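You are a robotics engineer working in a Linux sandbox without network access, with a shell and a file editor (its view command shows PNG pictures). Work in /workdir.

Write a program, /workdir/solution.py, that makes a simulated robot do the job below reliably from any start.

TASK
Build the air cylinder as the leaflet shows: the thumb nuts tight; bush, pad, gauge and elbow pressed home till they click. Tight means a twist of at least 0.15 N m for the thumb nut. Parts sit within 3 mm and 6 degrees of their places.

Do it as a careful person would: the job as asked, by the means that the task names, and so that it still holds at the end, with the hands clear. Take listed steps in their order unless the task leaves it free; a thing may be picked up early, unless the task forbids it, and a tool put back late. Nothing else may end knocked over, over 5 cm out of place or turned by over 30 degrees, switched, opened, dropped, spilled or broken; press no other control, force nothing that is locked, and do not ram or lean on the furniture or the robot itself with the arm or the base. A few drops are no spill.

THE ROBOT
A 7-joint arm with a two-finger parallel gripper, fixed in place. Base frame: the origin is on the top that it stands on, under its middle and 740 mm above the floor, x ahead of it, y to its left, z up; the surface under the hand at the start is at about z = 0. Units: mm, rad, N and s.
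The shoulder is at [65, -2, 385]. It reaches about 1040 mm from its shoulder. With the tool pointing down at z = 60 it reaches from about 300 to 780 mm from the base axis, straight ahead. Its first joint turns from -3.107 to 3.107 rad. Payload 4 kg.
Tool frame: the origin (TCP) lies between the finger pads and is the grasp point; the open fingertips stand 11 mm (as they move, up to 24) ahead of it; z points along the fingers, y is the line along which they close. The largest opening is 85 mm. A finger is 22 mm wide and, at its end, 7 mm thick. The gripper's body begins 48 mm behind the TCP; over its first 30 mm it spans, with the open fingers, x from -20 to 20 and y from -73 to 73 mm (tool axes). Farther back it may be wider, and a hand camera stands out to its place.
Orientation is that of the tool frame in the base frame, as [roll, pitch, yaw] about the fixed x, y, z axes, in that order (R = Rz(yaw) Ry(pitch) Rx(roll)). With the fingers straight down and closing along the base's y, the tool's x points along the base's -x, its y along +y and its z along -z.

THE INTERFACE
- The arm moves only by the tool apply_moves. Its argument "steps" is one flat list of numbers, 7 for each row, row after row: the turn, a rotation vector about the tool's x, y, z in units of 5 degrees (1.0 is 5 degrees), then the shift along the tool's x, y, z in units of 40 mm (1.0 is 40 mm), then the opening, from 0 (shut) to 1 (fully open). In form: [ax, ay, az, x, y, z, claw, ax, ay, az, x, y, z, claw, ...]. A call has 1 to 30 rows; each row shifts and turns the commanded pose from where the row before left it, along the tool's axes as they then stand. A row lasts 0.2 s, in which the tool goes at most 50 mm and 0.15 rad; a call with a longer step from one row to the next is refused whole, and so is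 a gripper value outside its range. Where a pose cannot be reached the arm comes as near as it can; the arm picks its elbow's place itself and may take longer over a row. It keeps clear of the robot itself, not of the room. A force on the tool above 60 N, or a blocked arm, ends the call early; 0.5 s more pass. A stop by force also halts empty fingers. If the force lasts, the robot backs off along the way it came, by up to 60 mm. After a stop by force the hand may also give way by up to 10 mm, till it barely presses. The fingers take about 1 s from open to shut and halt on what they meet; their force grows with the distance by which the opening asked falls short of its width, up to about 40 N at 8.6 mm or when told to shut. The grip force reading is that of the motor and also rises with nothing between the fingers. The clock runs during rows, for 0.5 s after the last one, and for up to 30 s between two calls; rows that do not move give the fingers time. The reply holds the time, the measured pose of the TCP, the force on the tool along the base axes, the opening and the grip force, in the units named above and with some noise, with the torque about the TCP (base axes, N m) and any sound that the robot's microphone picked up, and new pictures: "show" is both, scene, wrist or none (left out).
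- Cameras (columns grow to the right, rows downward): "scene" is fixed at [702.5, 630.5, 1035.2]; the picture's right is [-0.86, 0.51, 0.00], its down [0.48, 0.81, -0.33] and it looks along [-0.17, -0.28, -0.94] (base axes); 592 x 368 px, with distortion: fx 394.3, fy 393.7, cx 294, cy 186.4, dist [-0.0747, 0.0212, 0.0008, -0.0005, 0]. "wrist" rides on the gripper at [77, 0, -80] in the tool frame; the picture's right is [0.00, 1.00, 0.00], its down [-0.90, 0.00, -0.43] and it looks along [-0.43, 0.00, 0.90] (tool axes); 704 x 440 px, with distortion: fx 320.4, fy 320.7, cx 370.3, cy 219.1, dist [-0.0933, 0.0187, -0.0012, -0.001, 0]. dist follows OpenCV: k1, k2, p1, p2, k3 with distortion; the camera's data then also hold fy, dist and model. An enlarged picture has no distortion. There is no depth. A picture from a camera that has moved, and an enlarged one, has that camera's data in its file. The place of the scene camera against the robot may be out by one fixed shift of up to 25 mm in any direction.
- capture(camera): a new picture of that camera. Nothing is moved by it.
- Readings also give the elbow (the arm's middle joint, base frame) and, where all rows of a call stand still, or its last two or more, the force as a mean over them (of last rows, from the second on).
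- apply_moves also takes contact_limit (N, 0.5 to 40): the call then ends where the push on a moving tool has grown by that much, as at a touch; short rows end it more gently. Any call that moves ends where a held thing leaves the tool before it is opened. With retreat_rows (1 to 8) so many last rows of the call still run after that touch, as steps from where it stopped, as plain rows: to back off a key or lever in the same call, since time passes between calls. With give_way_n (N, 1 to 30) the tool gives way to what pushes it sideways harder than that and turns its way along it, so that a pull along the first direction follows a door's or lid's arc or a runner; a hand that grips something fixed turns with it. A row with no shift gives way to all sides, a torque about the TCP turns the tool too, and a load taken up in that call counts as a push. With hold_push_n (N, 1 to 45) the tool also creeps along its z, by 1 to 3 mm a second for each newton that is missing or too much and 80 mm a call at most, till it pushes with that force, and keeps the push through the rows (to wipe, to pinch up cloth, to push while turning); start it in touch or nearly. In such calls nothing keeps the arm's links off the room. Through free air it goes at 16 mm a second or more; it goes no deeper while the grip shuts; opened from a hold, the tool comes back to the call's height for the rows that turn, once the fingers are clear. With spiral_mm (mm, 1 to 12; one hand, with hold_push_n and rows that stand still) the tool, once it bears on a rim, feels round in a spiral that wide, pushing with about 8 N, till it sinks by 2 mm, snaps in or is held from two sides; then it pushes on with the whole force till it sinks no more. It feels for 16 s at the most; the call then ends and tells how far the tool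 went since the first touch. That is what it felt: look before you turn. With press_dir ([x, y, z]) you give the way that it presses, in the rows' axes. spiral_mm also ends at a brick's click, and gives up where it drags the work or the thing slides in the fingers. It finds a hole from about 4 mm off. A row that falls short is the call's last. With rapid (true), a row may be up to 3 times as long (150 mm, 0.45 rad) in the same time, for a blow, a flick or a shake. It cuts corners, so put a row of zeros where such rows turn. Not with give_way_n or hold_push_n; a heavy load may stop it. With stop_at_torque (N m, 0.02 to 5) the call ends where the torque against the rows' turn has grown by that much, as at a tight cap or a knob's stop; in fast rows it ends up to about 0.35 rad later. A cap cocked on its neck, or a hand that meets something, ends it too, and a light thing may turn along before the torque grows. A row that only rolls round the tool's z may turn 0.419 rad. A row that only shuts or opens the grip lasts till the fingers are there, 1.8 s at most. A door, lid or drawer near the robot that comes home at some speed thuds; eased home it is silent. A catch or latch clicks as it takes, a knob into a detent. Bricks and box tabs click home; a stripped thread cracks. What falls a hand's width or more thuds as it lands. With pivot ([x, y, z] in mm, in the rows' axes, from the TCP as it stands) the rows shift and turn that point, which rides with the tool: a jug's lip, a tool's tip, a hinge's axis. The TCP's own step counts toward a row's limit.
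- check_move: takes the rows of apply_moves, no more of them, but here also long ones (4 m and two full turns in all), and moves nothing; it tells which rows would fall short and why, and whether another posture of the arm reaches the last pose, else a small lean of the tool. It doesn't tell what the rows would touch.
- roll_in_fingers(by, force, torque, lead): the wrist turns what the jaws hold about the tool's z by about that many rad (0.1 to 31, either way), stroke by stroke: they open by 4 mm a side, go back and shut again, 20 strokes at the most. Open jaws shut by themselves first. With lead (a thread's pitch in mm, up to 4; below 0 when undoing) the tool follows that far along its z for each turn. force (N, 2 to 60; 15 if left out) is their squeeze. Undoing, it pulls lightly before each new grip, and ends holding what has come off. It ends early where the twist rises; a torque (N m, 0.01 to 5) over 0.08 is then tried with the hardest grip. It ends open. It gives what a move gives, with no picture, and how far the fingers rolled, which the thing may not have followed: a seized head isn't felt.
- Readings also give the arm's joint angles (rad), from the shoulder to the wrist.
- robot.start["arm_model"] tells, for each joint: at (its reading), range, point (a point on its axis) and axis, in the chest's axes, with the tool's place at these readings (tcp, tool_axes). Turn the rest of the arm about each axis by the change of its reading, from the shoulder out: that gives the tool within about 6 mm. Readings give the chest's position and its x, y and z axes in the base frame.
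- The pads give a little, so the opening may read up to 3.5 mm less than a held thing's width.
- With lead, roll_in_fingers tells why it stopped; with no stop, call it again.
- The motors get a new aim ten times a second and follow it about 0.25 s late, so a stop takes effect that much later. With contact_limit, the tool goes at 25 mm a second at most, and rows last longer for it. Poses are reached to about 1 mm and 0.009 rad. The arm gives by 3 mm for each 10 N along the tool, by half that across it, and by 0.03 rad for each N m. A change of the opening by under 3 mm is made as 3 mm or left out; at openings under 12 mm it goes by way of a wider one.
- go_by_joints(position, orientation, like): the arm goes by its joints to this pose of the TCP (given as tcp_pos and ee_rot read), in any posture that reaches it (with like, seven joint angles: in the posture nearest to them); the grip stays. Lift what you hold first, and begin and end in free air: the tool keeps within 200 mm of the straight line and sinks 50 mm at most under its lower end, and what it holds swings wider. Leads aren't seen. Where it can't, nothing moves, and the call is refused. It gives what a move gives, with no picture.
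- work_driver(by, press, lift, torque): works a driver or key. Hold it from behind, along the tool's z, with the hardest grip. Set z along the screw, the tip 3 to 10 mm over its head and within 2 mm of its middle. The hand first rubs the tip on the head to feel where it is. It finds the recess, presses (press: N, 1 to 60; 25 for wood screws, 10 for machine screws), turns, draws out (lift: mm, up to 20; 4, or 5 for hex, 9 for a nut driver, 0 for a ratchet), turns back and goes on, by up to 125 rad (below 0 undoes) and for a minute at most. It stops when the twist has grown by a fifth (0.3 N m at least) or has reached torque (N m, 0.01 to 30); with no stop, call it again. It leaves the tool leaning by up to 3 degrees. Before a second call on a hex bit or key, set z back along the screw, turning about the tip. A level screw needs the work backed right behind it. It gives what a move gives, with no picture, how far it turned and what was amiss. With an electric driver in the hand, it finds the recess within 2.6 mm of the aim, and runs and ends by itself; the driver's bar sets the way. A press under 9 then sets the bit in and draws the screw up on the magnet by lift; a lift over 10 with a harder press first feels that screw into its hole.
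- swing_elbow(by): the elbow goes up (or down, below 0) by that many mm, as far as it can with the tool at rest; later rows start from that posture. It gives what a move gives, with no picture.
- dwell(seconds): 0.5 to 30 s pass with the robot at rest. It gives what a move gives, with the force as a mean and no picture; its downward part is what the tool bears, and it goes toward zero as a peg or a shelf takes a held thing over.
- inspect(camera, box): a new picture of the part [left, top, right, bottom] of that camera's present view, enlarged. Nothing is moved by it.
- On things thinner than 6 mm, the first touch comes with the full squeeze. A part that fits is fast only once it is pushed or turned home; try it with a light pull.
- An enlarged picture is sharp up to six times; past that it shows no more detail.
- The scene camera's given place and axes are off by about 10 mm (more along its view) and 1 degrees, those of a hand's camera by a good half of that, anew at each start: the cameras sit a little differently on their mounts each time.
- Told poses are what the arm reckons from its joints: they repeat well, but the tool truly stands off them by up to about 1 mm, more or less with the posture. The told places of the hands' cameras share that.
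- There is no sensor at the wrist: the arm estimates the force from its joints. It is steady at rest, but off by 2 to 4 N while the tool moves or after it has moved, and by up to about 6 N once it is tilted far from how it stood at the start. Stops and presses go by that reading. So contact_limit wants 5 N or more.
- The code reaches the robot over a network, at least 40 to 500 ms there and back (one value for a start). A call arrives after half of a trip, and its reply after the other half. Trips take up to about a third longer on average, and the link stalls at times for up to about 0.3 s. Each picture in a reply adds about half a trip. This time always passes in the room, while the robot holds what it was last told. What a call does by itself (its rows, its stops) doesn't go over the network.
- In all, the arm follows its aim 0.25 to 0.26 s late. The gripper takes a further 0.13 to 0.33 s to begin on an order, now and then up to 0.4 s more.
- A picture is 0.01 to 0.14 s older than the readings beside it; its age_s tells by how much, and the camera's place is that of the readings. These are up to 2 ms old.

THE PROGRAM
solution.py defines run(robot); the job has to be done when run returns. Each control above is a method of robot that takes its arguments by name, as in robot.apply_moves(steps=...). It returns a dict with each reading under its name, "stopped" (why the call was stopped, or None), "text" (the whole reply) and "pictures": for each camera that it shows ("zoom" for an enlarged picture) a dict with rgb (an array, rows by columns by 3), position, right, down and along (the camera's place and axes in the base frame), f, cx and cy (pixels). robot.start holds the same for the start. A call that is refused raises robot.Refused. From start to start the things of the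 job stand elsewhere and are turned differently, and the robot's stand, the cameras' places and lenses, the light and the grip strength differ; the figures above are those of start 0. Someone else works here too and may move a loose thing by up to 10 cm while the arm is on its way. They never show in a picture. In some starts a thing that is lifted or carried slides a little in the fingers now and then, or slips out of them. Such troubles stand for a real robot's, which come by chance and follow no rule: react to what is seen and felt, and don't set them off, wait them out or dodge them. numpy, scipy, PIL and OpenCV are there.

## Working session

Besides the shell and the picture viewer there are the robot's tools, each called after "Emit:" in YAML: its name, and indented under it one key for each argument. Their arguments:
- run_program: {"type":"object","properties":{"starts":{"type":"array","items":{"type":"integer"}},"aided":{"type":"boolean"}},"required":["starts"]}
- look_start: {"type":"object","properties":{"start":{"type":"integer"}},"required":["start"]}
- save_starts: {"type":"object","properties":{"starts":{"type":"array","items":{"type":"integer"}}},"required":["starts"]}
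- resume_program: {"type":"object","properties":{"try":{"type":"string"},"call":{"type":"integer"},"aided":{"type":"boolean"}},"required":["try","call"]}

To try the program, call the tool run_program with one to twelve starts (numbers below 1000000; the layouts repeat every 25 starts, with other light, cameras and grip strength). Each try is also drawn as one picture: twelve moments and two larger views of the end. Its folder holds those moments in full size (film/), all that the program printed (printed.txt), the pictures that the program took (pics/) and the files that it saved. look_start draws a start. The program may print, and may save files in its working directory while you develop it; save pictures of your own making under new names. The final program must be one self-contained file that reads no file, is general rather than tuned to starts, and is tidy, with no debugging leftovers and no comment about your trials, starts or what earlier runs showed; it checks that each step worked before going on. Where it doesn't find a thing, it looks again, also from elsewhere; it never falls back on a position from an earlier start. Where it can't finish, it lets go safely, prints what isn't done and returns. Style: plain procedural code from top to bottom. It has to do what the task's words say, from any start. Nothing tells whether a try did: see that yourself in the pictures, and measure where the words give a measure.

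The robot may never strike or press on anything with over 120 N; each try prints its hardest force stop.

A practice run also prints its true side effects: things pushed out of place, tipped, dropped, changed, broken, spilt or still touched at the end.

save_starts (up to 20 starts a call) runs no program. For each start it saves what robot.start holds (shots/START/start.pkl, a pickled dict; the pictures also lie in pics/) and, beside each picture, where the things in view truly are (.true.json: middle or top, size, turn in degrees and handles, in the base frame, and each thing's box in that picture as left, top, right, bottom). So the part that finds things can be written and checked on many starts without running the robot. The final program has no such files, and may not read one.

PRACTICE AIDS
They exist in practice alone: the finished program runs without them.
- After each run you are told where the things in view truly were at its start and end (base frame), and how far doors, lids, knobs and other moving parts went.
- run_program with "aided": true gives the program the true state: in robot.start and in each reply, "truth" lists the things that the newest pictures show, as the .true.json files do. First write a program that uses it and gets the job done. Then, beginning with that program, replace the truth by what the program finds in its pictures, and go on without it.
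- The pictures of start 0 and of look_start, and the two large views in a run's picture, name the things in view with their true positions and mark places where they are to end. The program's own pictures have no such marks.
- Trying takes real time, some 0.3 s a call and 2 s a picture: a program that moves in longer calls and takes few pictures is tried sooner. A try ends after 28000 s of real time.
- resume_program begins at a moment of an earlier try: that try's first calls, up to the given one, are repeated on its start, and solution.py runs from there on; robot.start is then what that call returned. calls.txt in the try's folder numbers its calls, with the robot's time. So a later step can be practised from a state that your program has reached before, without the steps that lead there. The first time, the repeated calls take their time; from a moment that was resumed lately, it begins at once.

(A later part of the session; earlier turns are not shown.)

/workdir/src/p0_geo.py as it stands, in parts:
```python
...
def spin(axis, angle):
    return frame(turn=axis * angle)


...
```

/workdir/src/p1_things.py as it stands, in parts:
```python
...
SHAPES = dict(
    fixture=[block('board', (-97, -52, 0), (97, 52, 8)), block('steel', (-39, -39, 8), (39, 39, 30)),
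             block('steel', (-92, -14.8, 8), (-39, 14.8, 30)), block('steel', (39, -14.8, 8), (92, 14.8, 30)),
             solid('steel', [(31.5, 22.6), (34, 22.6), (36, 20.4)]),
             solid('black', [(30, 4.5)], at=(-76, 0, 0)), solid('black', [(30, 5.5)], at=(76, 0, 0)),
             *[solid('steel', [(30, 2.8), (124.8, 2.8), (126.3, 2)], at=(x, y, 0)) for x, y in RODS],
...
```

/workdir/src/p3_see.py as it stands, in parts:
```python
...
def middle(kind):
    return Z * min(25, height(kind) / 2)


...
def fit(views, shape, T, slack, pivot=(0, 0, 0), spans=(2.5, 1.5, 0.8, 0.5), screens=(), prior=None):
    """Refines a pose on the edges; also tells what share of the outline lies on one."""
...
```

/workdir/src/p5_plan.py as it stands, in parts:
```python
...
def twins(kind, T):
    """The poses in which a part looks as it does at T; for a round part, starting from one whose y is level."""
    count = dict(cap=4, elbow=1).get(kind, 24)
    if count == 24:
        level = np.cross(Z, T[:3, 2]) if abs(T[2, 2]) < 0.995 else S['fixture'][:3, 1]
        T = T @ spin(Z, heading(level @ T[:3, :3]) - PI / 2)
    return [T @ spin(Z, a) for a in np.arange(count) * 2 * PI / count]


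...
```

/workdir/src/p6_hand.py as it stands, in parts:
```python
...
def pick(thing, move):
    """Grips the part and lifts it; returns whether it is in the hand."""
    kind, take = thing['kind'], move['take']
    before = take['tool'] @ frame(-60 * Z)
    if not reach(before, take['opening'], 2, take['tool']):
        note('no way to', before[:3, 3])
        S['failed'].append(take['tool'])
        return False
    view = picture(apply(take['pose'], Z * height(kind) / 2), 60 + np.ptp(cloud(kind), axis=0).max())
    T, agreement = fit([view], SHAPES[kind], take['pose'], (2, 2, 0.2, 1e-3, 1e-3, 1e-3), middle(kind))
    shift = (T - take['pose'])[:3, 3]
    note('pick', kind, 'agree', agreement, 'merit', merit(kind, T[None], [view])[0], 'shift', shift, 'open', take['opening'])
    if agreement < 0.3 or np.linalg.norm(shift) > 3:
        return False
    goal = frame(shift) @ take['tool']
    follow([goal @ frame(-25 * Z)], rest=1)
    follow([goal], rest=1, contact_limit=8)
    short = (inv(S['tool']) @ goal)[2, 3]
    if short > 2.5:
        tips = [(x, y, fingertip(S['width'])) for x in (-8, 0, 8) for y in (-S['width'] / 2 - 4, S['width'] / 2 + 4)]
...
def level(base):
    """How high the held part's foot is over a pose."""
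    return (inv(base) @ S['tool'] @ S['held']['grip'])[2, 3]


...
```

```bash
cd /workdir && cat src/p4_find.py
```

```text
# ---------------------------------------------------------------- finding the fixture

def ground_points(view, rows, columns, level):
    """Where pixels of a coarse picture lie, if they show something at that height."""
    small, eye = coarse(view), camera(view)
    rays = np.c_[np.c_[columns, rows] - small['centre'], np.full(len(rows), small['f'])] @ eye[:3, :3].T
    return eye[:3, 3] + rays * ((level - eye[2, 3]) / rays[:, 2].clip(None, -1))[:, None]


def spot_fixture(view):
    """Searches one picture for the fixture; returns its pose and how well the edges agree."""
    steel = S['odds'][NAMES.index('steel')][coarse(view)['code']].astype(np.float32)
    spots = ground_points(view, *np.nonzero(cv2.blur(steel, (25, 25)) > -0.2), 30)
    spots = np.unique(np.round(spots[:, :2] / 9), axis=0) * 9
    if len(spots) < 4:
        return np.eye(4), 0.0
    best = []
    for yaw in np.arange(20) * PI / 20:
        poses = np.tile(spin(Z, yaw), (len(spots), 1, 1))
        poses[:, :2, 3] = spots
        best += list(poses[np.argsort(-merit('fixture', poses, [view]))[:2]])
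    poses, _ = climb('fixture', np.array(best), [view], (5, 5, 5), (0, 0, 0.08), rounds=10)
    return max((fit([view], SHAPES['fixture'], T, (9, 9, 15, 0.01, 0.01, 0.1)) for T in poses[:3]), key=lambda f: f[1])


def find_fixture(scene):
    """Looks round the middle of the scene camera's view till the fixture is seen."""
    centre = scene['position'] - scene['along'] * scene['position'][2] / scene['along'][2]
    eye = centre + 500 * unit(Z - scene['along'])
    for offset in [np.zeros(3), *230 * circle(6)]:
        point = centre + offset
        if look_from(point, eye - point, np.linalg.norm(eye - point)):
            view = picture(point, 460)
            if learn_colours([view]):
                T, agreement = spot_fixture(view)
                note('fixture', T[:3, 3], agreement)
                if agreement > 0.5:
                    return T
    raise RuntimeError('the fixture was not found')


def calibrate(T):
    """Measures the fixture from all round, which also gives the camera's true place on the hand."""
    found, shape = [], SHAPES['fixture']
    for roll, way in zip((-2, -2, 0, 0, 2, 2)[::1 if S['joints'][6] < 0 else -1], circle(6)[[0, 3, 1, 4, 2, 5]]):
        point = apply(T, (0, 0, 40))
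        if not look_from(point, Z + 0.4 * way, 330, roll):
            continue
        view = picture(point, 230)
        start = np.array([T] * 6)
        guess = climb('fixture', start, [view], (3, 3, 5) if len(found) > 2 else (7, 7, 9), (0, 0, 0.02), 12)[0][0]
        own, agreement = fit([view], shape, guess, (9, 9, 15, 0.01, 0.01, 0.05))
        note('view', own[:3, 3], agreement)
        if agreement > 0.4:
            found.append(measure(view, shape, own, 0.6))
            for tolerance in (30, 10, 3, 1, 0.5) if len(found) > 2 else ():
                T = solve(found, T, upright(T), (0, 0, 0), (30, 30, 30, 1e-3, 1e-3, 0.1), tolerance, with_mount=True)
            T = T if len(found) > 2 else upright(own)
    if len(found) < 4:
        raise RuntimeError('the fixture could not be measured')
    return upright(T), [m['view'] for m in found]


def upright(T):
    return frame(T[:3, 3], Z * heading(T[:3, 0]))


def facing_leaflet(T, scene):
    """Of the fixture's two ways round, the one that has the white leaflet behind it in the scene picture."""
    face = np.array([(x, 245 + 0.4 * z, z) for x in range(-180, 181, 20) for z in range(10, 200, 20)])
    lens = dict(f=scene['f'], centre=(scene['cx'], scene['cy']))

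    def whiteness(U):
        uv = project(lens, apply(inv(camera_pose(scene)) @ U, face)).astype(np.float32)
        return cv2.remap(scene['rgb'], uv[None], None, cv2.INTER_NEAREST).min(2).mean()

    note('white', whiteness(T), whiteness(T @ spin(Z, PI)))
    return max(T, T @ spin(Z, PI), key=whiteness)


def facing_ports(T, views):
    """Of the fixture's two ways round, the one with the narrower port on the left."""
    ports = [s for s in SHAPES['fixture'] if s['colour'] == 'black']

    def agreement(U):
        return fit(views, ports, U, [1e-3] * 6, spans=(0.6,), screens=moved(SHAPES['fixture'], U))[1]

    note('ports', agreement(T), agreement(T @ spin(Z, PI)))
    return T @ spin(Z, PI) if agreement(T @ spin(Z, PI)) > agreement(T) + 0.15 else T


def furnish(T):
    """Notes the fixture's pose, and with it the leaflet and the wall behind it."""
    wall = [(x, 400, z) for x in range(-900, 900, 30) for z in range(0, 900, 30)]
    S['fixture'], S['room'] = T, np.vstack([skin(STAND, 12)[0], apply(T, np.vstack([skin(LEAFLET, 14)[0], wall]))])


# ---------------------------------------------------------------- finding the parts

def survey(skew=0.0):
    """Pictures of the whole work area, each patch of it from two sides."""
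    T, views = S['fixture'], []
    patches = [(x, y) for y, xs in ((-190, (-390, -130, 130, 390)), (110, (390, 130, -130, -390))) for x in xs]
    for (x, y), side in itertools.product(patches, (0, 1)):
        point = apply(T, (x, y, 0))
        wish = T[:3, :3] @ (Z + 0.4 * spin(Z, skew + (-0.5, -2.6)[side])[:3, 0])
        if np.linalg.norm(point) > 140 and look_from(point, wish, 470):
            views.append(picture(point, 340))
    return views


def paint_odds(points, views):
    """For each paint, its mean odds at the points over the pictures; and how many pictures show each point."""
    total, count = np.zeros((len(NAMES), len(points)), np.float32), np.zeros(len(points))
    for view in views:
        code = coarse(view)['code'][pixels(coarse(view), apply(inv(camera(view)), points))]
        k = np.flatnonzero(code != UNSEEN)
        total[:, k] += S['odds'][:, code[k]]
        count[k] += 1
    return total / count.clip(1), count


def floor_plan(centre, radius):
    """A 4 mm grid over the work area, as far as it lies within a radius of a centre."""
    xs, ys = np.arange(-540, 540, 4.0), np.arange(-380, 340, 4.0)
    x, y, _ = apply(inv(S['fixture']), centre)
    plan = np.stack(np.meshgrid(xs[abs(xs - x) < radius], ys[abs(ys - y) < radius], 0, indexing='ij'), -1)[:, :, 0]
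    return apply(S['fixture'], plan)


def spots(views, centre, radius):
    """Places where something stands out from the table and the boards, and by how much each paint does there."""
    plan, found = floor_plan(centre, radius), []
    for level in (6, 16, 26):
        points = plan.reshape(-1, 3) + level * Z
        odds, count = paint_odds(points, views)
        odds = (odds * count / (count + 0.4)).reshape(-1, *plan.shape[:2]).astype(np.float32)
        odds = np.array([cv2.blur(o, (2, 2)) - cv2.blur(o.clip(0), (25, 25)) for o in odds]).reshape(len(NAMES), -1)
        k = odds[2:].max(0) > 0.1
        for s in moved([*LEAFLET, *SHAPES['fixture'][1:4]], S['fixture']):
            k &= ~inside(s, apply(inv(s['pose']), points), -4)
        found.append(np.c_[points[k], odds.T[k]])
    return np.vstack(found)


def rest_poses(kind, count):
    """Random ways in which the thing may stand or lie, on the table or on a board."""
    dice = S['dice']
    yaw, tilt, roll = dice.uniform(0, (2 * PI, PI, 2 * PI), (count, 3)).T
    usual = dice.random(count) < 0.75
    tilt[usual], roll[usual] = np.radians(dice.choice(RESTS[kind], usual.sum())), dice.choice([0, PI], usual.sum())
    poses = np.tile(np.eye(4), (count, 1, 1))
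    poses[:, :3, :3] = turns(np.outer(yaw, Z)) @ turns(np.outer(tilt, Y)) @ turns(np.outer(roll, Z))
    poses[:, 2, 3] = dice.choice([0, 0, 9], count) - (poses[:, 2, :3] @ cloud(kind)[::3].T).min(1)
    return poses


def guesses(kind, views, places, effort):
    """The best of many random poses that put a painted piece of the part where that paint was seen."""
    points, _, owner = skin(SHAPES[kind][:3 if kind == 'piston' else None], 3)
    paints = np.array([NAMES.index(s['colour']) for s in SHAPES[kind]])[owner]
    best, count = [], effort * (1200 if kind == 'piston' else 400)
    for paint in np.unique(paints):
        odds, surface = places[:, 3 + paint], points[paints == paint]
        free = odds > 0.1
        for _ in range((30 // len(np.unique(paints)) + 5) * min(effort, 2)):
            if not free.any():
                break
            peak = places[np.flatnonzero(free)[odds[free].argmax()], :3]
            near = free & (np.linalg.norm(places[:, :2] - peak[:2], axis=1) < 25)
            free &= ~near
            poses = rest_poses(kind, count)
            anchors = S['dice'].choice(places[near, :3], count, p=odds[near] ** 2 / (odds[near] ** 2).sum())
            pieces = S['dice'].choice(surface, (count, 8)) @ poses[:, :3, :3].transpose(0, 2, 1)
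            level = abs(pieces[..., 2] + poses[:, 2, 3:] - anchors[:, 2:]).argmin(1)
            poses[:, :2, 3] = (anchors - pieces[np.arange(count), level])[:, :2]
            best += list(poses[np.argsort(-merit(kind, poses, facing(views, peak)[:3]))[:6 * effort]])
    return np.array(best).reshape(-1, 4, 4)


def search(kind, views, places, effort=1):
    """Likely poses of a part among the places, best first, each with a score."""
    poses, found = guesses(kind, views, places, effort), []
    if not len(poses):
        return []
    poses, _ = climb(kind, poses[np.argsort(-merit(kind, poses, views))[:100]], views, (4, 4, 2), [0.25] * 3, 5, 16)
    for T, value in zip(*climb(kind, poses[:30], views, (2, 2, 2), [0.25] * 3, 10, 20)):
        twin = any(overlap(kind, T, kind, U) and abs((inv(T) @ U)[:3, :3].diagonal() - 1)[2 * (kind != 'elbow'):].max() < 0.1 for _, U in found)
        if value > 0.3 and -4 < apply(T, cloud(kind))[:, 2].min() < 14 and not twin and len(found) < 12:
            found.append(rate(kind, T, views))
    return sorted(found, key=lambda f: -f[0])


def rate(kind, T, views):
    """Refines a part's pose and scores it; a part that is really there scores over 1."""
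    views = facing(views, apply(T, middle(kind)))
    T, agreement = fit(views, SHAPES[kind], T, (2, 2, 2, 0.1, 0.1, 0.1), middle(kind))
    return merit(kind, T[None], views)[0] + agreement * (1 if len(views) > 1 else 0.4), T


def facing(views, point):
    """The pictures that show a point."""
    return [v for v in views if coarse(v)['code'][pixels(coarse(v), apply(inv(camera(v)), point))] != UNSEEN]


def overlap(kind, T, other, U):
    """Whether two things would take up the same room."""
    if np.linalg.norm(apply(T, middle(kind)) - apply(U, middle(other))) > 130:
        return False
    return any(np.any([inside(dict(s, bore=None), apply(inv(B @ s['pose']) @ A, cloud(a)), -0.5)
                       for s in SHAPES[b]], 0).mean() > 0.2 for a, A, b, B in ((kind, T, other, U), (other, U, kind, T)))


def take_stock(views):
    """Finds all the parts that are still loose, and maps what else stands on the table."""
    places = spots(views, S['fixture'][:3, 3], 999)
    S['things'] = [t for t in S['things'] if t['fitted']]
    wanted, offers = list(ORDER), []
    for thing in S['things'][1:]:
        wanted.remove(thing['kind'])
    for kind in dict.fromkeys(wanted):
        found = search(kind, views, places)
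        if sum(score > 1.3 for score, _ in found) < wanted.count(kind):
            found += search(kind, views, places, 3)
        offers += [(score, kind, T) for score, T in found if not any(
            other == kind and overlap(kind, T, kind, U) for other, U in S['mistaken'])]
    for score, kind, T in sorted(offers, key=lambda offer: -offer[0]):
        if score > 0.8 and kind in wanted and not any(overlap(kind, T, t['kind'], t['pose']) for t in S['things']):
            S['things'].append(dict(kind=kind, pose=T, fitted=False))
            wanted.remove(kind)
            note('stock', kind, score, apply(T, middle(kind)), np.degrees(angle_between(T[:3, 2], Z)))
    map_clutter(views)


def ground_classes(view):
    """Each pixel as table (0), board (1), something else (2), something pale (3) or of no account (4)."""
    small = coarse(view)
    table, board, steel = (S['odds'][NAMES.index(name)][small['code']] for name in ('table', 'board', 'steel'))
    grey = (small['code'] // 64 % 64).astype(np.uint8)
    bright = grey > 1.25 * cv2.medianBlur(grey, 31) + 1
    classes = np.select([small['code'] == UNSEEN, (steel > -0.5) | bright, table > -0.7, board > -0.9], [4, 3, 0, 1], 2)
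    classes = classes.astype(np.uint8)
    known = [s for t in S['things'] for s in moved(SHAPES[t['kind']], t['pose'])] + STAND
    for s in known:
        if len(s['outer']) > 1:
            P = apply(inv(camera(view)) @ s['pose'], skin([dict(s, pose=np.eye(4))], 1 + np.ptp(bounds(s)) / 12)[0])
            if P[:, 2].min() > 30:
                hull = cv2.convexHull(project(small, P).astype(np.int32))
                cv2.polylines(cv2.fillConvexPoly(classes, hull, 4), [hull], True, 4, 9)
    return classes


def map_clutter(views):
    """Notes points on the boards and on whatever no picture sees past, and the places where the table is bare."""
    plan, classes = floor_plan(S['fixture'][:3, 3], 999), [ground_classes(view) for view in views]

    def votes(points):
        seen = [c[pixels(coarse(v), apply(inv(camera(v)), points))] for v, c in zip(views, classes)]
        return [(np.array(seen) == number).sum(0) for number in range(4)]

    def tidy(mask, operation, size):
        return cv2.morphologyEx(mask.astype(np.uint8), operation, np.ones((size, size))) > 0

    table, *others = votes(plan + 9 * Z)
    bare = tidy(table >= sum(others), cv2.MORPH_CLOSE, 3) & tidy(table > 0, cv2.MORPH_CLOSE, 15)
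    heights = np.uint16(9) * tidy(tidy(sum(others) > 4 * table, cv2.MORPH_OPEN, 5), cv2.MORPH_CLOSE, 7)
    standing, levels = np.ones(heights.shape, bool), [*range(14, 50, 4), *range(50, 290, 8)]
    for level in levels:
        table, board, other, pale = votes(plan + level * Z)
        standing &= other + pale >= np.maximum(2 * (table + board) + (2 if level <= 50 else 0), 5 * table)
        if level == 50:
            by_wall = apply(inv(S['fixture']), plan)[..., 1] > 150
            standing = tidy(tidy(standing & by_wall & (pale > other), cv2.MORPH_OPEN, 3), cv2.MORPH_CLOSE, 31)
        heights[standing] = level
    sunk = cv2.erode(heights, np.ones((3, 3)))
    S['clutter'] = np.vstack([plan[(heights == z) | (heights > z) & (sunk < z)] + z * Z for z in [9, *levels]])
    S['bare'] = plan[tidy(bare, cv2.MORPH_ERODE, 21)]
```

```bash
cd /workdir && cat src/p3_see.py; cat dev/hook.py dev/sum.py dev/el.sh dev/only.py
```

```text
# ---------------------------------------------------------------- pictures

# Mean and spread of log(red / green), log(blue / green) and log(brightness), all taken against the table's green.
COLOURS = dict(
    table=[(0, 0, -0.05), (0.04, 0.04, 0.28)], board=[(0.25, 0.14, -0.13), (0.04, 0.04, 0.2)],
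    steel=[(0.2, 0.05, 0.3), (0.06, 0.06, 0.35)], white=[(0.18, 0.12, 0.72), (0.05, 0.05, 0.18)],
    black=[(0.18, 0.03, -0.75), (0.08, 0.09, 0.42)], blue=[(-0.17, 0.6, 0), (0.12, 0.15, 0.42)],
    orange=[(0.73, -0.54, 0.42), (0.12, 0.2, 0.35)], red=[(1.02, 0, 0.2), (0.24, 0.08, 0.4)],
    brass=[(0.32, -0.34, 0), (0.13, 0.18, 0.6)], glass=[(0.08, 0.12, -0.05), (0.06, 0.045, 0.2)],
    wire=[(0.18, 0.06, 0.14), (0.05, 0.06, 0.3)])
NAMES = list(COLOURS)
UNSEEN = 64 ** 3
SIGHT = np.array([0, -0.2, 0.98])


def camera_pose(shot):
    u, _, v = np.linalg.svd(np.c_[shot['right'], shot['down'], shot['along']])
    T = np.eye(4)
    T[:3, :3], T[:3, 3] = u @ v, shot['position']
    return T


def camera(view):
    return view['tool'] @ S['mount']


def project(view, P):
    return P[..., :2] / P[..., 2:] * view['f'] + view['centre']


def picture(point, size):
    """An enlarged picture, about size mm high, round a point."""
    lens, P = S['lens'], apply(inv(S['tool'] @ S['mount']), point)
    x = P[:2] / P[2]
    u, v = x * (1 + lens['dist'][0] * (x @ x) + lens['dist'][1] * (x @ x) ** 2) * lens['f'] + (lens['cx'], lens['cy'])
    rows, columns = lens['rgb'].shape[:2]
    high = np.clip(size * lens['f'] / P[2], rows / 6, rows)
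    wide = high * columns / rows
    left, top = np.clip(u - wide / 2, 0, columns - wide), np.clip(v - high / 2, 0, rows - high)
    shot = call('inspect', camera='wrist', box=[int(n) for n in (left, top, left + wide, top + high)])['pictures']['zoom']
    return dict(tool=camera_pose(shot) @ inv(S['told mount']), rgb=shot['rgb'], f=shot['f'],
                centre=np.array([shot['cx'], shot['cy']]), scale=shot['f'] / P[2], width=S['width'])


def look_from(point, wish, distance, roll=None):
    """Puts the camera about that far from the point, as near to the wished direction and wrist roll as it can."""
    roll = 0.7 * S['joints'][6] if roll is None else roll
    sight = S['mount'][:3, :3] @ unit(SIGHT)
    ways = [unit(wish)] + [np.sin(a) * out + np.cos(a) * Z for a in (0.12, 0.3, 0.5, 0.7, 0.9) for out in circle(12)]
    choices = sorted(itertools.product(ways, (1, 1.25, 1.6)), key=lambda c: angle_between(c[0], wish) + c[1])
    boxes, points, tries = load_boxes(), obstacles(point), 0
    for way, farther in choices:
        eye = point + way * distance * farther
        ray = placed(swing(Z, -way), eye)
        if gap(ray, np.array([[(-5, -5, 0), (5, 5, distance * farther - 70)]]), points) < 3:
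            continue
        poses = [swing(-Z, -way) @ spin(Z, yaw) @ DOWN @ swing(sight, Z) for yaw in np.arange(16) * PI / 8]
        poses = [placed(R, eye - R[:3, :3] @ S['mount'][:3, 3]) for R in poses]
        poses = [(T, r) for T, strain, r in zip(poses, *postures(poses)) if strain < 0.1 and abs(r) < 2.8]
        for T, _ in sorted(poses, key=lambda c: abs(c[1] - roll) + angle_between(c[0][:3, 2], -Z)):
            if clearance(T, boxes, points) > 25:
                tries += 1
                if tries == 7 and 'fixture' in S:
                    straighten_arm()
                if tries > 20 or travel(T, rest=2):
                    return tries <= 20
    return False


def learn_colours(views):
    """Tabulates, for every pixel colour, how much likelier each paint is than the table or a board."""
    rgb = np.vstack([v['rgb'][::3, ::3].reshape(-1, 3) for v in views]) + 8.0
    hue = np.log(rgb[:, [0, 2]] / rgb[:, 1:2])
    green = (hue.sum(1) < -0.19) & (hue[:, 0] < 0.04) & (hue[:, 1] > -0.45) & (rgb[:, 1] > 50)
    if green.mean() < 0.03:
        return False
    levels = np.arange(64) * 4 + 9.5
    c = np.log(np.stack(np.meshgrid(levels, levels, levels, indexing='ij'), -1).reshape(-1, 3)
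               / np.median(rgb[green], 0)).astype(np.float32)
    c = np.c_[c[:, 0] - c[:, 1], c[:, 2] - c[:, 1], c.max(1)]
    likely = {name: np.exp(-0.5 * (((c - mean) / spread_) ** 2).sum(1)) / np.prod(spread_)
              for name, (mean, spread_) in COLOURS.items()}
    ground = (likely['table'] + likely['board']) / 2 + 4
    odds = np.array([np.log((likely[name] + 0.15 * ground) / ground).clip(None, 2.5) for name in NAMES])
    S['odds'] = np.c_[odds, np.zeros(len(NAMES))].astype(np.float16)
    return True


def hand_shape(view):
    return moved([block('black', *box) for box in hand_boxes(view['width'])[:10]], view['tool'])


def coarse(view):
    """A picture as searches use it: colour codes with the fingers blanked, and blurred edge directions."""
    if 'coarse' not in view:
        shrink = min(1.0, 2.0 / view['scale'])
        rgb = cv2.resize(view['rgb'], None, fx=shrink, fy=shrink, interpolation=cv2.INTER_AREA)
        small = dict(f=view['f'] * shrink, centre=(view['centre'] + 0.5) * shrink - 0.5)
        smooth = cv2.GaussianBlur(rgb.astype(np.float32), (0, 0), 0.7)
        code = (smooth / 4).astype(np.int32) @ np.array([4096, 64, 1], np.int32)
        dx, dy = (cv2.Sobel(np.log(smooth + 25), -1, *d) / 8 for d in ((1, 0), (0, 1)))
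        edges = np.stack([(dx * dx - dy * dy).sum(2), 2 * (dx * dy).sum(2)], -1)
        edges /= np.linalg.norm(edges, axis=2, keepdims=True) + 0.002
        blank = np.zeros(code.shape, np.uint8)
        for box in hand_boxes(view['width'])[:8]:
            P = apply(inv(S['mount']), list(itertools.product(*(box + [[-2], [2]]).T)))
            P[:, 2] = P[:, 2].clip(5)
            cv2.fillConvexPoly(blank, cv2.convexHull(project(small, P).astype(np.int32)), 1)
        blank[[0, -1]], blank[:, [0, -1]] = 1, 1
        code[blank > 0], edges[blank > 0] = UNSEEN, 0
        view['coarse'] = dict(small, code=code, edges=cv2.GaussianBlur(edges, (0, 0), 1.3).astype(np.float16))
    return view['coarse']


def pixels(small, P):
    """Rows and columns of points in the camera's frame; what falls outside lands on the blank border."""
    rows, columns = small['code'].shape
    depth = small['f'] / P[..., 2].clip(1)
    return ((P[..., 1] * depth + small['centre'][1] + 0.5).clip(0, rows - 1).astype(np.int32),
            (P[..., 0] * depth + small['centre'][0] + 0.5).clip(0, columns - 1).astype(np.int32))


# ---------------------------------------------------------------- matching shapes to pictures

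def sphere(count):
    z, a = 1 - (2 * np.arange(count) + 1) / count, np.arange(count) * 2.39996
    return np.c_[np.sqrt(1 - z * z) * np.cos(a), np.sqrt(1 - z * z) * np.sin(a), z]


ASPECTS = sphere(240)


def aspect(kind, number):
    """Samples of what a thing shows from one side: surface point, paint, edge point and direction, point beside it."""
    if ('skin', kind) not in S:
        S['skin', kind] = skin(SHAPES[kind], 4 if kind == 'fixture' else 2)
    if ('aspect', kind, number) not in S:
        shape, eye, count = SHAPES[kind], 600 * ASPECTS[number], 160 if kind == 'fixture' else 56
        points, normals, owner = S['skin', kind]
        share = (normals @ ASPECTS[number]).clip(0)
        share[share > 0] *= ~hidden(shape, (points + 0.2 * normals)[share > 0], eye)
        picks = np.searchsorted(np.cumsum(share) / share.sum(), (np.arange(count) + 0.5) / count)
        edge, along = outline(shape, eye, 2)
        k = np.linspace(0, len(edge) - 1, count).astype(int)
        paints = [NAMES.index(shape[i]['colour']) for i in owner[picks]]
        flat = swing(Z, ASPECTS[number])[:3, :3]
        round_about = points[picks, None] + np.vstack([r * circle(7) for r in (5, 9, 14)]) @ flat.T
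        apart = cKDTree(points @ flat[:, :2]).query(round_about @ flat[:, :2])[0]
        beside = round_about[np.arange(count), abs(apart - 4.5).argmin(1)]
        beside[apart.max(1) < 3] = beside[apart.max(1).argmax()]
        S['aspect', kind, number] = np.c_[points[picks], paints, edge[k], along[k], beside].astype(np.float32)
    return S['aspect', kind, number]


def match(kind, poses, views):
    """How well the pictures agree with the thing at each of many poses: by colour, and by edges."""
    colour, edge, weight = np.zeros((3, len(poses)))
    for view in views:
        small, C = coarse(view), (inv(camera(view)) @ poses).astype(np.float32)
        k = np.flatnonzero(small['code'][pixels(small, C[:, :3, :3] @ middle(kind) + C[:, :3, 3])] != UNSEEN)
        if not len(k):
            continue
        R, t = C[k, :3, :3], C[k, None, :3, 3]
        numbers, which = np.unique((-(t @ R)[:, 0] @ ASPECTS.T).argmax(1), return_inverse=True)
        samples = np.array([aspect(kind, n) for n in numbers])[which]
        R = R.transpose(0, 2, 1)
        code, beside = (small['code'][pixels(small, samples[..., i:i + 3] @ R + t)] for i in (0, 10))
        paint, P, D = samples[..., 3].astype(int), samples[..., 4:7] @ R + t, samples[..., 7:10] @ R
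        du, dv = (D[..., i] * P[..., 2] - P[..., i] * D[..., 2] for i in (0, 1))
        e = small['edges'][pixels(small, P)].astype(np.float32)
        colour[k] += (S['odds'][paint, code].astype(np.float32) - 0.7 * S['odds'][paint, beside].astype(np.float32).clip(0)).mean(1)
        edge[k] += ((e[..., 0] * (dv * dv - du * du) - e[..., 1] * 2 * du * dv) / (du * du + dv * dv + 1e-6)).mean(1)
        weight[k] += (code != UNSEEN).mean(1)
    return colour / (weight + 0.4), edge / (weight + 0.4)


def merit(kind, poses, views):
    colour, edge = match(kind, poses, views)
    return 0.25 * colour + edge


def height(kind):
    return max(s['outer'][-1, 0] for s in SHAPES[kind])


def middle(kind):
    return Z * min(25, height(kind) / 2)


def climb(kind, poses, views, shift, turn, rounds=8, brood=24):
    """Improves each pose by ever smaller random changes; returns the poses, best first, and their merits."""
    for size in np.geomspace(1, 0.12, rounds):
        young = np.repeat(poses, brood, 0)
        change = S['dice'].normal(size=(len(young), 6)) * size * np.r_[shift, turn]
        change[::brood] = 0
        centre = young[:, :3, :3] @ middle(kind) + young[:, :3, 3]
        young[:, :3, :3] = turns(change[:, 3:]) @ young[:, :3, :3]
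        young[:, :3, 3] = centre + change[:, :3] - young[:, :3, :3] @ middle(kind)
        merits = merit(kind, young, views).reshape(-1, brood)
        poses = young[np.arange(len(poses)) * brood + merits.argmax(1)]
    order = np.argsort(-merits.max(1))
    return poses[order], merits.max(1)[order]


def measure(view, shape, T, span, screens=()):
    """Finds the shape's edges in a picture within span mm of where the pose T puts them.

    Gives points of the shape, the planes through the camera on which they were seen, and weights."""
    C = inv(camera(view)) @ T
    step = max(1.0, 3 / view['scale'])
    P, D = outline(shape, inv(C)[:3, 3], step, moved([*hand_shape(view), *screens], inv(T)))
    seen = apply(C, P)
    uv = project(view, seen)
    k = (uv > 4).all(1) & (uv < np.array(view['rgb'].shape[1::-1]) - 5).all(1) & (seen[:, 2] > 20)
    if k.sum() < 8:
        return None
    P, uv = P[k], uv[k]
    along = unit(project(view, apply(C, P + 0.1 * D[k])) - uv)
    across = along[:, ::-1] * [1, -1]
    span = max(1.5, span * view['f'] / seen[k, 2].mean())
    t = np.arange(-int(span) - 3, int(span) + 4.0)
    smooth = cv2.GaussianBlur(view['rgb'].astype(np.float32), (0, 0), 0.8)
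    spots = uv[:, None] + t[:, None] * across[:, None]
    line = sum(cv2.remap(smooth, (spots + s * along[:, None]).astype(np.float32), None, cv2.INTER_LINEAR,
                         borderMode=cv2.BORDER_REPLICATE) for s in (-1.5, 0, 1.5)) / 3
    slope = np.linalg.norm(line[:, 2:] - line[:, :-2], axis=2) / 2
    a, b, c, t = slope[:, :-2], slope[:, 1:-1], slope[:, 2:], t[2:-2]
    appeal = np.where((b >= a) & (b > c), np.sqrt(b), 0) * np.exp(-0.7 * (t / span) ** 2)
    best = np.arange(len(uv)), appeal.argmax(1)
    a, b, c = a[best], b[best], c[best]
    uv = uv + (t[best[1]] + np.clip(0.5 * (a - c) / (a - 2 * b + c - 1e-6), -0.5, 0.5))[:, None] * across
    planes = unit(np.cross(np.c_[uv - view['centre'], np.full(len(uv), view['f'])], np.c_[along, np.zeros(len(uv))]))
    return dict(view=view, points=P, planes=planes, weights=(appeal[best] > 0) * b * b / (b * b + 12),
                trust=step / 5 / max(0.12, 0.35 / view['scale']) ** 2)


def solve(found, T, prior, pivot, slack, tolerance, with_mount=False):
    """The pose that best explains measured edges, held to the prior pose by a slack in shift and turn."""
    stiffness = 1 / np.r_[slack, [10, 10, 20, 0.03, 0.03, 0.03] if with_mount else [1e-6] * 6] ** 2
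    for _ in range(4):
        centre = apply(T, pivot)
        H = np.diag(stiffness)
        g = stiffness * np.r_[centre - apply(prior, pivot), turn_of(T @ inv(prior)), np.zeros(6)]
        for m in found:
            eye, P = camera(m['view']), apply(T, m['points'])
            seen, N = apply(inv(eye), P), m['planes'] @ eye[:3, :3].T
            m['miss'] = (m['planes'] * seen).sum(1)
            J = np.c_[N, np.cross(P - centre, N), -m['planes'], np.cross(m['planes'], seen)]
            w = m['weights'] * m['trust'] / (1 + (m['miss'] / tolerance) ** 2) ** 2
            H, g = H + J.T @ (J * w[:, None]), g + J.T @ (w * m['miss'])
        x = -np.linalg.solve(H, g)
        T = frame(centre + x[:3], x[3:6]) @ frame(-centre) @ T
        if with_mount:
            S['mount'] = S['mount'] @ frame(x[6:9], x[9:])
    return T


def fit(views, shape, T, slack, pivot=(0, 0, 0), spans=(2.5, 1.5, 0.8, 0.5), screens=(), prior=None):
    """Refines a pose on the edges; also tells what share of the outline lies on one."""
    prior = T if prior is None else prior
    for span in spans:
        found = [m for m in (measure(view, shape, T, span, screens) for view in views) if m]
        if not found:
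            return T, 0.0
        T = solve(found, T, prior, pivot, slack, max(0.4, 0.7 * span))
    return T, np.concatenate([m['weights'] * (abs(m['miss']) < max(0.45, 0.9 / m['view']['scale'])) for m in found]).mean()



# ---- development hook
import pickle as _pk, time as _tm, traceback as _tb
np.set_printoptions(suppress=True, precision=1, linewidth=200)
cv2.setNumThreads(1)
_D = dict(calls=0, truth={}, log=open('log.txt', 'w'), clock=0)
def _fmt(a):
    return ' '.join(f'{x:.2f}' if isinstance(x, (float, np.floating)) else str(x) for x in a)
def note(*a):
    print(f"[{_D['calls']} {_D['clock']:.0f}s]", _fmt(a), file=_D['log'], flush=True)
def _strip(x):
    if isinstance(x, dict): return {k: _strip(v) for k, v in x.items() if k != 'coarse'}
    if isinstance(x, list): return [_strip(v) for v in x]
    return x
def keep(name, **data):
    st = {k: v for k, v in S.items() if isinstance(k, str) and k not in ('robot', 'odds') and (k not in ('room', 'clutter', 'bare', 'lens') or not name.startswith(('locate', 'load', 'check')))}
    st['odds_views'] = None
    if not name.startswith(('locate', 'load', 'check')): st['odds'] = S.get('odds')
    _pk.dump(dict(S=st, truth=_D['truth'], calls=_D['calls'], **_strip(data)), open(f"{name}.pkl", 'wb'))
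def _brief(r):
    return ' '.join(l for l in r['text'].split('\n') if l.split(':')[0] not in ('clock','ee_rot','joint angles','elbow','chest position','chest axes','wrist_force',"joints allow a turn about the tool's z of") and not l.startswith('truth'))[:700]
def _high(r):
    return [(t['centre'],t['tilt'],t['yaw']) for t in r.get('truth') or [] if t['name']=='thumb nut' and t['centre'][2]>100]
_call = call
def call(control, **kw):
    r = _call(control, **kw)
    _D['calls'] += 1; _D['clock'] = r.get('clock', _D['clock'])
    for t in r.get('truth') or []:
        key = t['name'] if t['name'] != 'thumb nut' else (t['name'], *[round(c / 6) for c in t['centre']])
        _D['truth'][key] = t
    if 'joint angles' in r:
        _D['q'] = r['joint angles']
        if (r['stopped'] and 'as much as was asked' not in r['stopped']) or control == 'go_by_joints' or 'sound' in r['text'] or 'click' in r['text'] or 'short' in r['text']:
            note('  <', control, r['stopped'], 'q', np.array(r['joint angles']), 'F', S['force'], '|', ' '.join(l for l in r['text'].split('\n') if l.split(':')[0] not in ('clock','tcp_pos','ee_rot','wrist_force','torque','grip_width','finger_force','joint angles','elbow','chest position','chest axes') and not l.startswith('truth'))[:300])
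    _D['reply'] = r
    return r
_run = run
def run(robot):
    t = _tm.time()
    try:
        _run(robot)
    except Exception:
        note(_tb.format_exc()); print(_tb.format_exc()[-100:])
    note('end real', _tm.time() - t, 'cpu', _tm.process_time())
import sys,glob,re
for d in sorted(glob.glob(f'/workdir/runs/{sys.argv[1]}*'),key=lambda d:int(d.split('start')[1])):
    L=open(d+'/log.txt').read().split('\n')
    checks=[re.search(r'check (\w+) \d ([\d.-]+)',l) for l in L]; checks=[c for c in checks if c]
    bad=[l[:110] for l in L if re.search('TROUBLE|Error|no way',l)]
    print(d.split('/')[-1],'checks',len(checks),'last',checks and checks[-1].group(1),'picks',sum(' pick ' in l for l in L),'noroute',sum('no route' in l for l in L),L[-2][:60] if len(L)>1 else '')
    for b in bad[:int(sys.argv[2]) if len(sys.argv)>2 else 4]: print('    ',b)
f=runs/$1/log.txt; n=$(grep -n "$2" $f | head -1 | cut -d: -f1); tail -n +$n $f | grep -vE "no route|drift|lined|stroke|^ +(File|[a-z~])" | sed -E 's/; the commanded.*//; s/ low .*//; s/tcp_pos.*mean force/F/; s/torque.*finger_force: [0-9.]+//; s/ +/ /g; s/\.00//g' | cut -c1-${4:-110} | head -$3
# dev: fit only some kinds, the others stand in as obstacles
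_fit_part=fit_part
def fit_part(kind, seat):
    if kind in _ONLY: return _fit_part(kind, seat)
    S['ghost']=np.vstack([S.get('ghost',np.zeros((0,3))),apply(seat,cloud(kind))])
_obstacles=obstacles
def obstacles(near, leave_out=None):
    return np.vstack([_obstacles(near, leave_out), S.get('ghost',np.zeros((0,3)))[::2]])
if 'nut' not in _ONLY: tighten_nuts=lambda: True
```

```bash
cd /workdir && python3 - <<'E'
import re
p='src/p5_plan.py'; s=open(p).read()
s=s.replace('''    """The poses in which a part looks as it does at T; for a round part, starting from one whose y is level."""
    count = dict(cap=4, elbow=1).get(kind, 24)
''','''    """The poses in which a part looks as it does at T, starting from one whose y is level if a grip would leave it so."""
    count = dict(cap=4, elbow=1).get(kind, 24)
    if kind == 'elbow' and abs(T[2, 0]) > 0.97:
        T = T @ spin(Z, np.arctan(T[2, 1] / T[2, 0]))
''')
open(p,'w').write(s)
p='src/p6_hand.py'; s=open(p).read()
s=s.replace('''    T, agreement = fit([view], SHAPES[kind], take['pose'], (2, 2, 0.2, 1e-3, 1e-3, 1e-3), middle(kind))
    shift = (T - take['pose'])[:3, 3]
''','''    T, agreement = fit([view], SHAPES[kind], thing['pose'], (2, 2, 0.2, 1e-3, 1e-3, 1e-3), middle(kind))
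    shift = (T - thing['pose'])[:3, 3]
''')
open(p,'w').write(s)
E
python3 /tmp/c.py 2>&1 | cut -c1-200 | head -70
```

```text
031_start17 base [-358.55 -278.45  385.45] yaws [-30. 180.] low 0.08016996458717429 
 [[ -0.07   0.98   0.21 481.39]
 [  0.1   -0.2    0.97 -97.53]
 [  0.99   0.09  -0.08  10.69]]
[('nut', [-34, -51, 8]), ('nut', [4, 92, 0]), ('pad', [20, -115, 0]), ('cap', [103, 80, 1]), ('barrel', [-123, -67, 7])]
   27.2 64 True True 15 [0, -14, 14, 29, 45, -29]
   27.2 64 True True 15 [0, -14, 14, 29, 45, -29]
   27.2 64 True True 15 [0, -14, 14, 29, 45, -29]
   27.2 64 True True 15 [0, -14, 14, 29, 45, -29]
   27.2 64 True True 15 [0, -14, 14, 29, 45, 59, -29]
   27.2 64 True True 15 [0, -14, 14, 29, 45, 59, -29]
   27.2 49 True True 10 [-14, -29]
   27.2 49 True True 10 [-14, -29]
   27.2 49 True True 9 [-14, -29]
   27.2 34 True True 7 [-29]
   27.2 34 True True 7 [-29]
   27.2 34 True True 7 [-29]
   27.2 34 True True 7 []
   27.2 34 True True 7 []
   18.6 49 True True 9 []
   18.6 34 True True 6 []
   18.6 34 True True 6 []
   18.6 34 True True 6 []
   18.6 34 True True 6 []
   10.0 34 True True 6 []
   10.0 40 True True 6 []
   10.0 40 True True 7 []
(array([486.21, -79.4 ,  -0.45]), np.float64(1.3866059291817674)) [(0, 0), (0, 3.141592653589793), (3.141592653589793, 0), (3.141592653589793, 3.141592653589793)]
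(array([474.13, -99.35,  -0.45]), np.float64(1.3353385674090918)) [(0, 0), (0, 3.141592653589793), (3.141592653589793, 0), (3.141592653589793, 3.141592653589793)]
031_start18 base [-510.13 -228.28  385.27] yaws [-30. 180.] low -0.016341567476544583 
 [[  -0.09   -0.99    0.14  655.61]
 [  -0.06    0.15    0.99 -114.32]
 [  -0.99    0.08   -0.07   10.41]]
[('nut', [-3, 118, 0]), ('nut', [-31, -116, 0]), ('cap', [95, 124, 0]), ('bush', [-90, 132, 0]), ('spring', [-22, -180, 0])]
   27.2 34 True True 4 [105]
   27.2 34 True True 4 [105]
   27.2 34 True True 4 [105]
   27.2 34 True True 4 [105]
   27.2 34 True True 4 []
   27.2 49 True True 7 [119]
   27.2 49 True True 7 [119]
   27.2 49 True True 7 [119]
   27.2 64 False False 9 [119]
   27.2 64 False False 9 [119]
   27.2 64 False False 9 [135]
   27.2 64 False False 9 [135]
   27.2 64 False False 9 [135]
   27.2 64 False False 9 [135]
   18.6 34 True True 4 []
   18.6 34 True True 4 []
   18.6 34 True True 4 []
   18.6 34 True True 4 []
   18.6 49 True True 7 []
   10.0 34 True True 4 []
   10.0 40 True True 5 []
(array([658.04, -68.53,  -0.27]), np.float64(1.456694579462258)) [(0, 0), (3.141592653589793, 0)]
(array([678.06, -52.56,  -0.27]), np.float64(1.4859566536497533)) [(0, 0), (3.141592653589793, 0)]
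```

```bash
cd /workdir && head -30 runs/031_start22/log.txt | cut -c1-330; cat runs/031_start22/calls.txt | head -8 | cut -c1-300; head -8 runs/031_start17/log.txt | cut -c1-300; ls shots | head -40
```

```text
[2 8s]   < go_by_joints the arm was blocked (forearm on the robot's body); the commanded pose is now the measured one q [-1.6 -0.2 -1.2  1.8 -0.2  1.3 -1. ] F [1.4 3.1 1. ] | the forearm leant on something, up to 197 N hardest press of base, trunk or arm so far: 193 N stops so far: 1 stopped: the arm was blocked (forearm on the 
[3 9s]   < go_by_joints the arm was blocked (forearm on the robot's body); the commanded pose is now the measured one q [-1.6 -0.2 -1.2  1.8 -0.2  1.3 -1. ] F [1.  1.8 1.5] | the forearm leant on something, up to 73 N hardest press of base, trunk or arm so far: 193 N stops so far: 2 stopped: the arm was blocked (forearm on the r
[4 11s]   < go_by_joints the arm was blocked (forearm on the robot's body); the commanded pose is now the measured one q [-1.6 -0.2 -1.2  1.8 -0.2  1.3 -1. ] F [1.3 1.7 1.2] | the forearm leant on something, up to 68 N hardest press of base, trunk or arm so far: 193 N stops so far: 3 stopped: the arm was blocked (forearm on the 
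[5 12s]   < go_by_joints the arm was blocked (forearm on the robot's body); the commanded pose is now the measured one q [-1.6 -0.2 -1.3  1.8 -0.1  1.3 -1. ] F [1.2 2.9 1.9] | the forearm leant on something, up to 60 N hardest press of base, trunk or arm so far: 193 N stops so far: 4 stopped: the arm was blocked (forearm on the 
[6 14s]   < go_by_joints the arm was blocked (forearm on the robot's body); the commanded pose is now the measured one q [-1.6 -0.2 -1.3  1.8 -0.1  1.3 -1. ] F [0.7 2.8 3.5] | the forearm leant on something, up to 157 N hardest press of base, trunk or arm so far: 193 N stops so far: 5 stopped: the arm was blocked (forearm on the
[7 15s]   < go_by_joints the arm was blocked (forearm on the robot's body); the commanded pose is now the measured one q [-1.6 -0.2 -1.3  1.8 -0.1  1.3 -1. ] F [0.7 4.1 3.1] | the forearm leant on something, up to 73 N hardest press of base, trunk or arm so far: 193 N stops so far: 6 stopped: the arm was blocked (forearm on the 
[8 16s]   < go_by_joints the arm was blocked (forearm on the robot's body); the commanded pose is now the measured one q [-1.6 -0.2 -1.3  1.8 -0.1  1.3 -1. ] F [0.2 3.7 2.9] | the forearm leant on something, up to 77 N hardest press of base, trunk or arm so far: 193 N stops so far: 7 stopped: the arm was blocked (forearm on the 
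[9 18s]   < go_by_joints the arm was blocked (forearm on the robot's body); the commanded pose is now the measured one q [-1.7 -0.2 -1.3  1.8 -0.1  1.3 -1. ] F [1.1 4.9 2.7] | the forearm leant on something, up to 105 N hardest press of base, trunk or arm so far: 193 N stops so far: 8 stopped: the arm was blocked (forearm on the
[10 19s]   < go_by_joints the arm was blocked (forearm on the robot's body); the commanded pose is now the measured one q [-1.7 -0.2 -1.3  1.8 -0.1  1.3 -1. ] F [0.6 1.  0.7] | the forearm leant on something, up to 63 N hardest press of base, trunk or arm so far: 193 N stops so far: 9 stopped: the arm was blocked (forearm on the
[11 21s]   < go_by_joints the arm was blocked (forearm on the robot's body); the commanded pose is now the measured one q [-1.7 -0.2 -1.3  1.8 -0.1  1.3 -1. ] F [1.5 3.6 2. ] | the forearm leant on something, up to 146 N hardest press of base, trunk or arm so far: 193 N stops so far: 10 stopped: the arm was blocked (forearm on t
[12 22s]   < go_by_joints the arm was blocked (forearm on the robot's body); the commanded pose is now the measured one q [-1.7 -0.2 -1.3  1.8 -0.1  1.3 -1. ] F [1.  2.2 1.9] | the forearm leant on something, up to 57 N hardest press of base, trunk or arm so far: 193 N stops so far: 11 stopped: the arm was blocked (forearm on th
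[13 24s]   < go_by_joints the arm was blocked (forearm on the robot's body); the commanded pose is now the measured one q [-1.6 -0.2 -1.3  1.8 -0.1  1.3 -1. ] F [2.2 3.7 2.1] | the forearm leant on something, up to 89 N hardest press of base, trunk or arm so far: 193 N stops so far: 12 stopped: the arm was blocked (forearm on th
[13 24s]     no route
[13 24s]     no route
[13 24s]     no route
[13 24s]     no route
[13 24s]     no route
[13 24s]     no route
[13 24s]     no route
[13 24s]     no route
[13 24s]     no route
[13 24s]     no route
[13 24s]     no route
[13 24s]     no route
[13 24s]     no route
[13 24s]     no route
[13 24s]     no route
[13 24s]     no route
[13 24s]     no route
[13 24s]     no route
1 1.4 s apply_moves
2 8.1 s go_by_joints
3 9.3 s go_by_joints
4 10.6 s go_by_joints
5 11.8 s go_by_joints
6 13.7 s go_by_joints
7 15.0 s go_by_joints
8 16.3 s go_by_joints
[2 8s]   < go_by_joints None q [-0.2  0.3 -0.3  1.7  0.1  1.2  3. ] F [ 0.1  0.5 -1.5] | 
[4 11s] fixture [416.3 271.6   8.3] 0.78
[4 11s] white 140.46 77.55
[6 20s]   < go_by_joints None q [ 0.4  0.4 -0.   1.4  0.   1.3 -0. ] F [ 0.3  0.5 -0.4] | 
[8 25s] view [428.3 278.8   5.6] 0.73
[10 31s] view [417.3 282.8   7.1] 0.79
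[12 35s] view [417.1 284.3   6.3] 0.66
[14 41s] view [419.9 276.9  -0.8] 0.67
0
1
10
11
12
13
14
15
16
17
18
19
2
20
21
22
23
24
3
4
5
6
7
8
9
```

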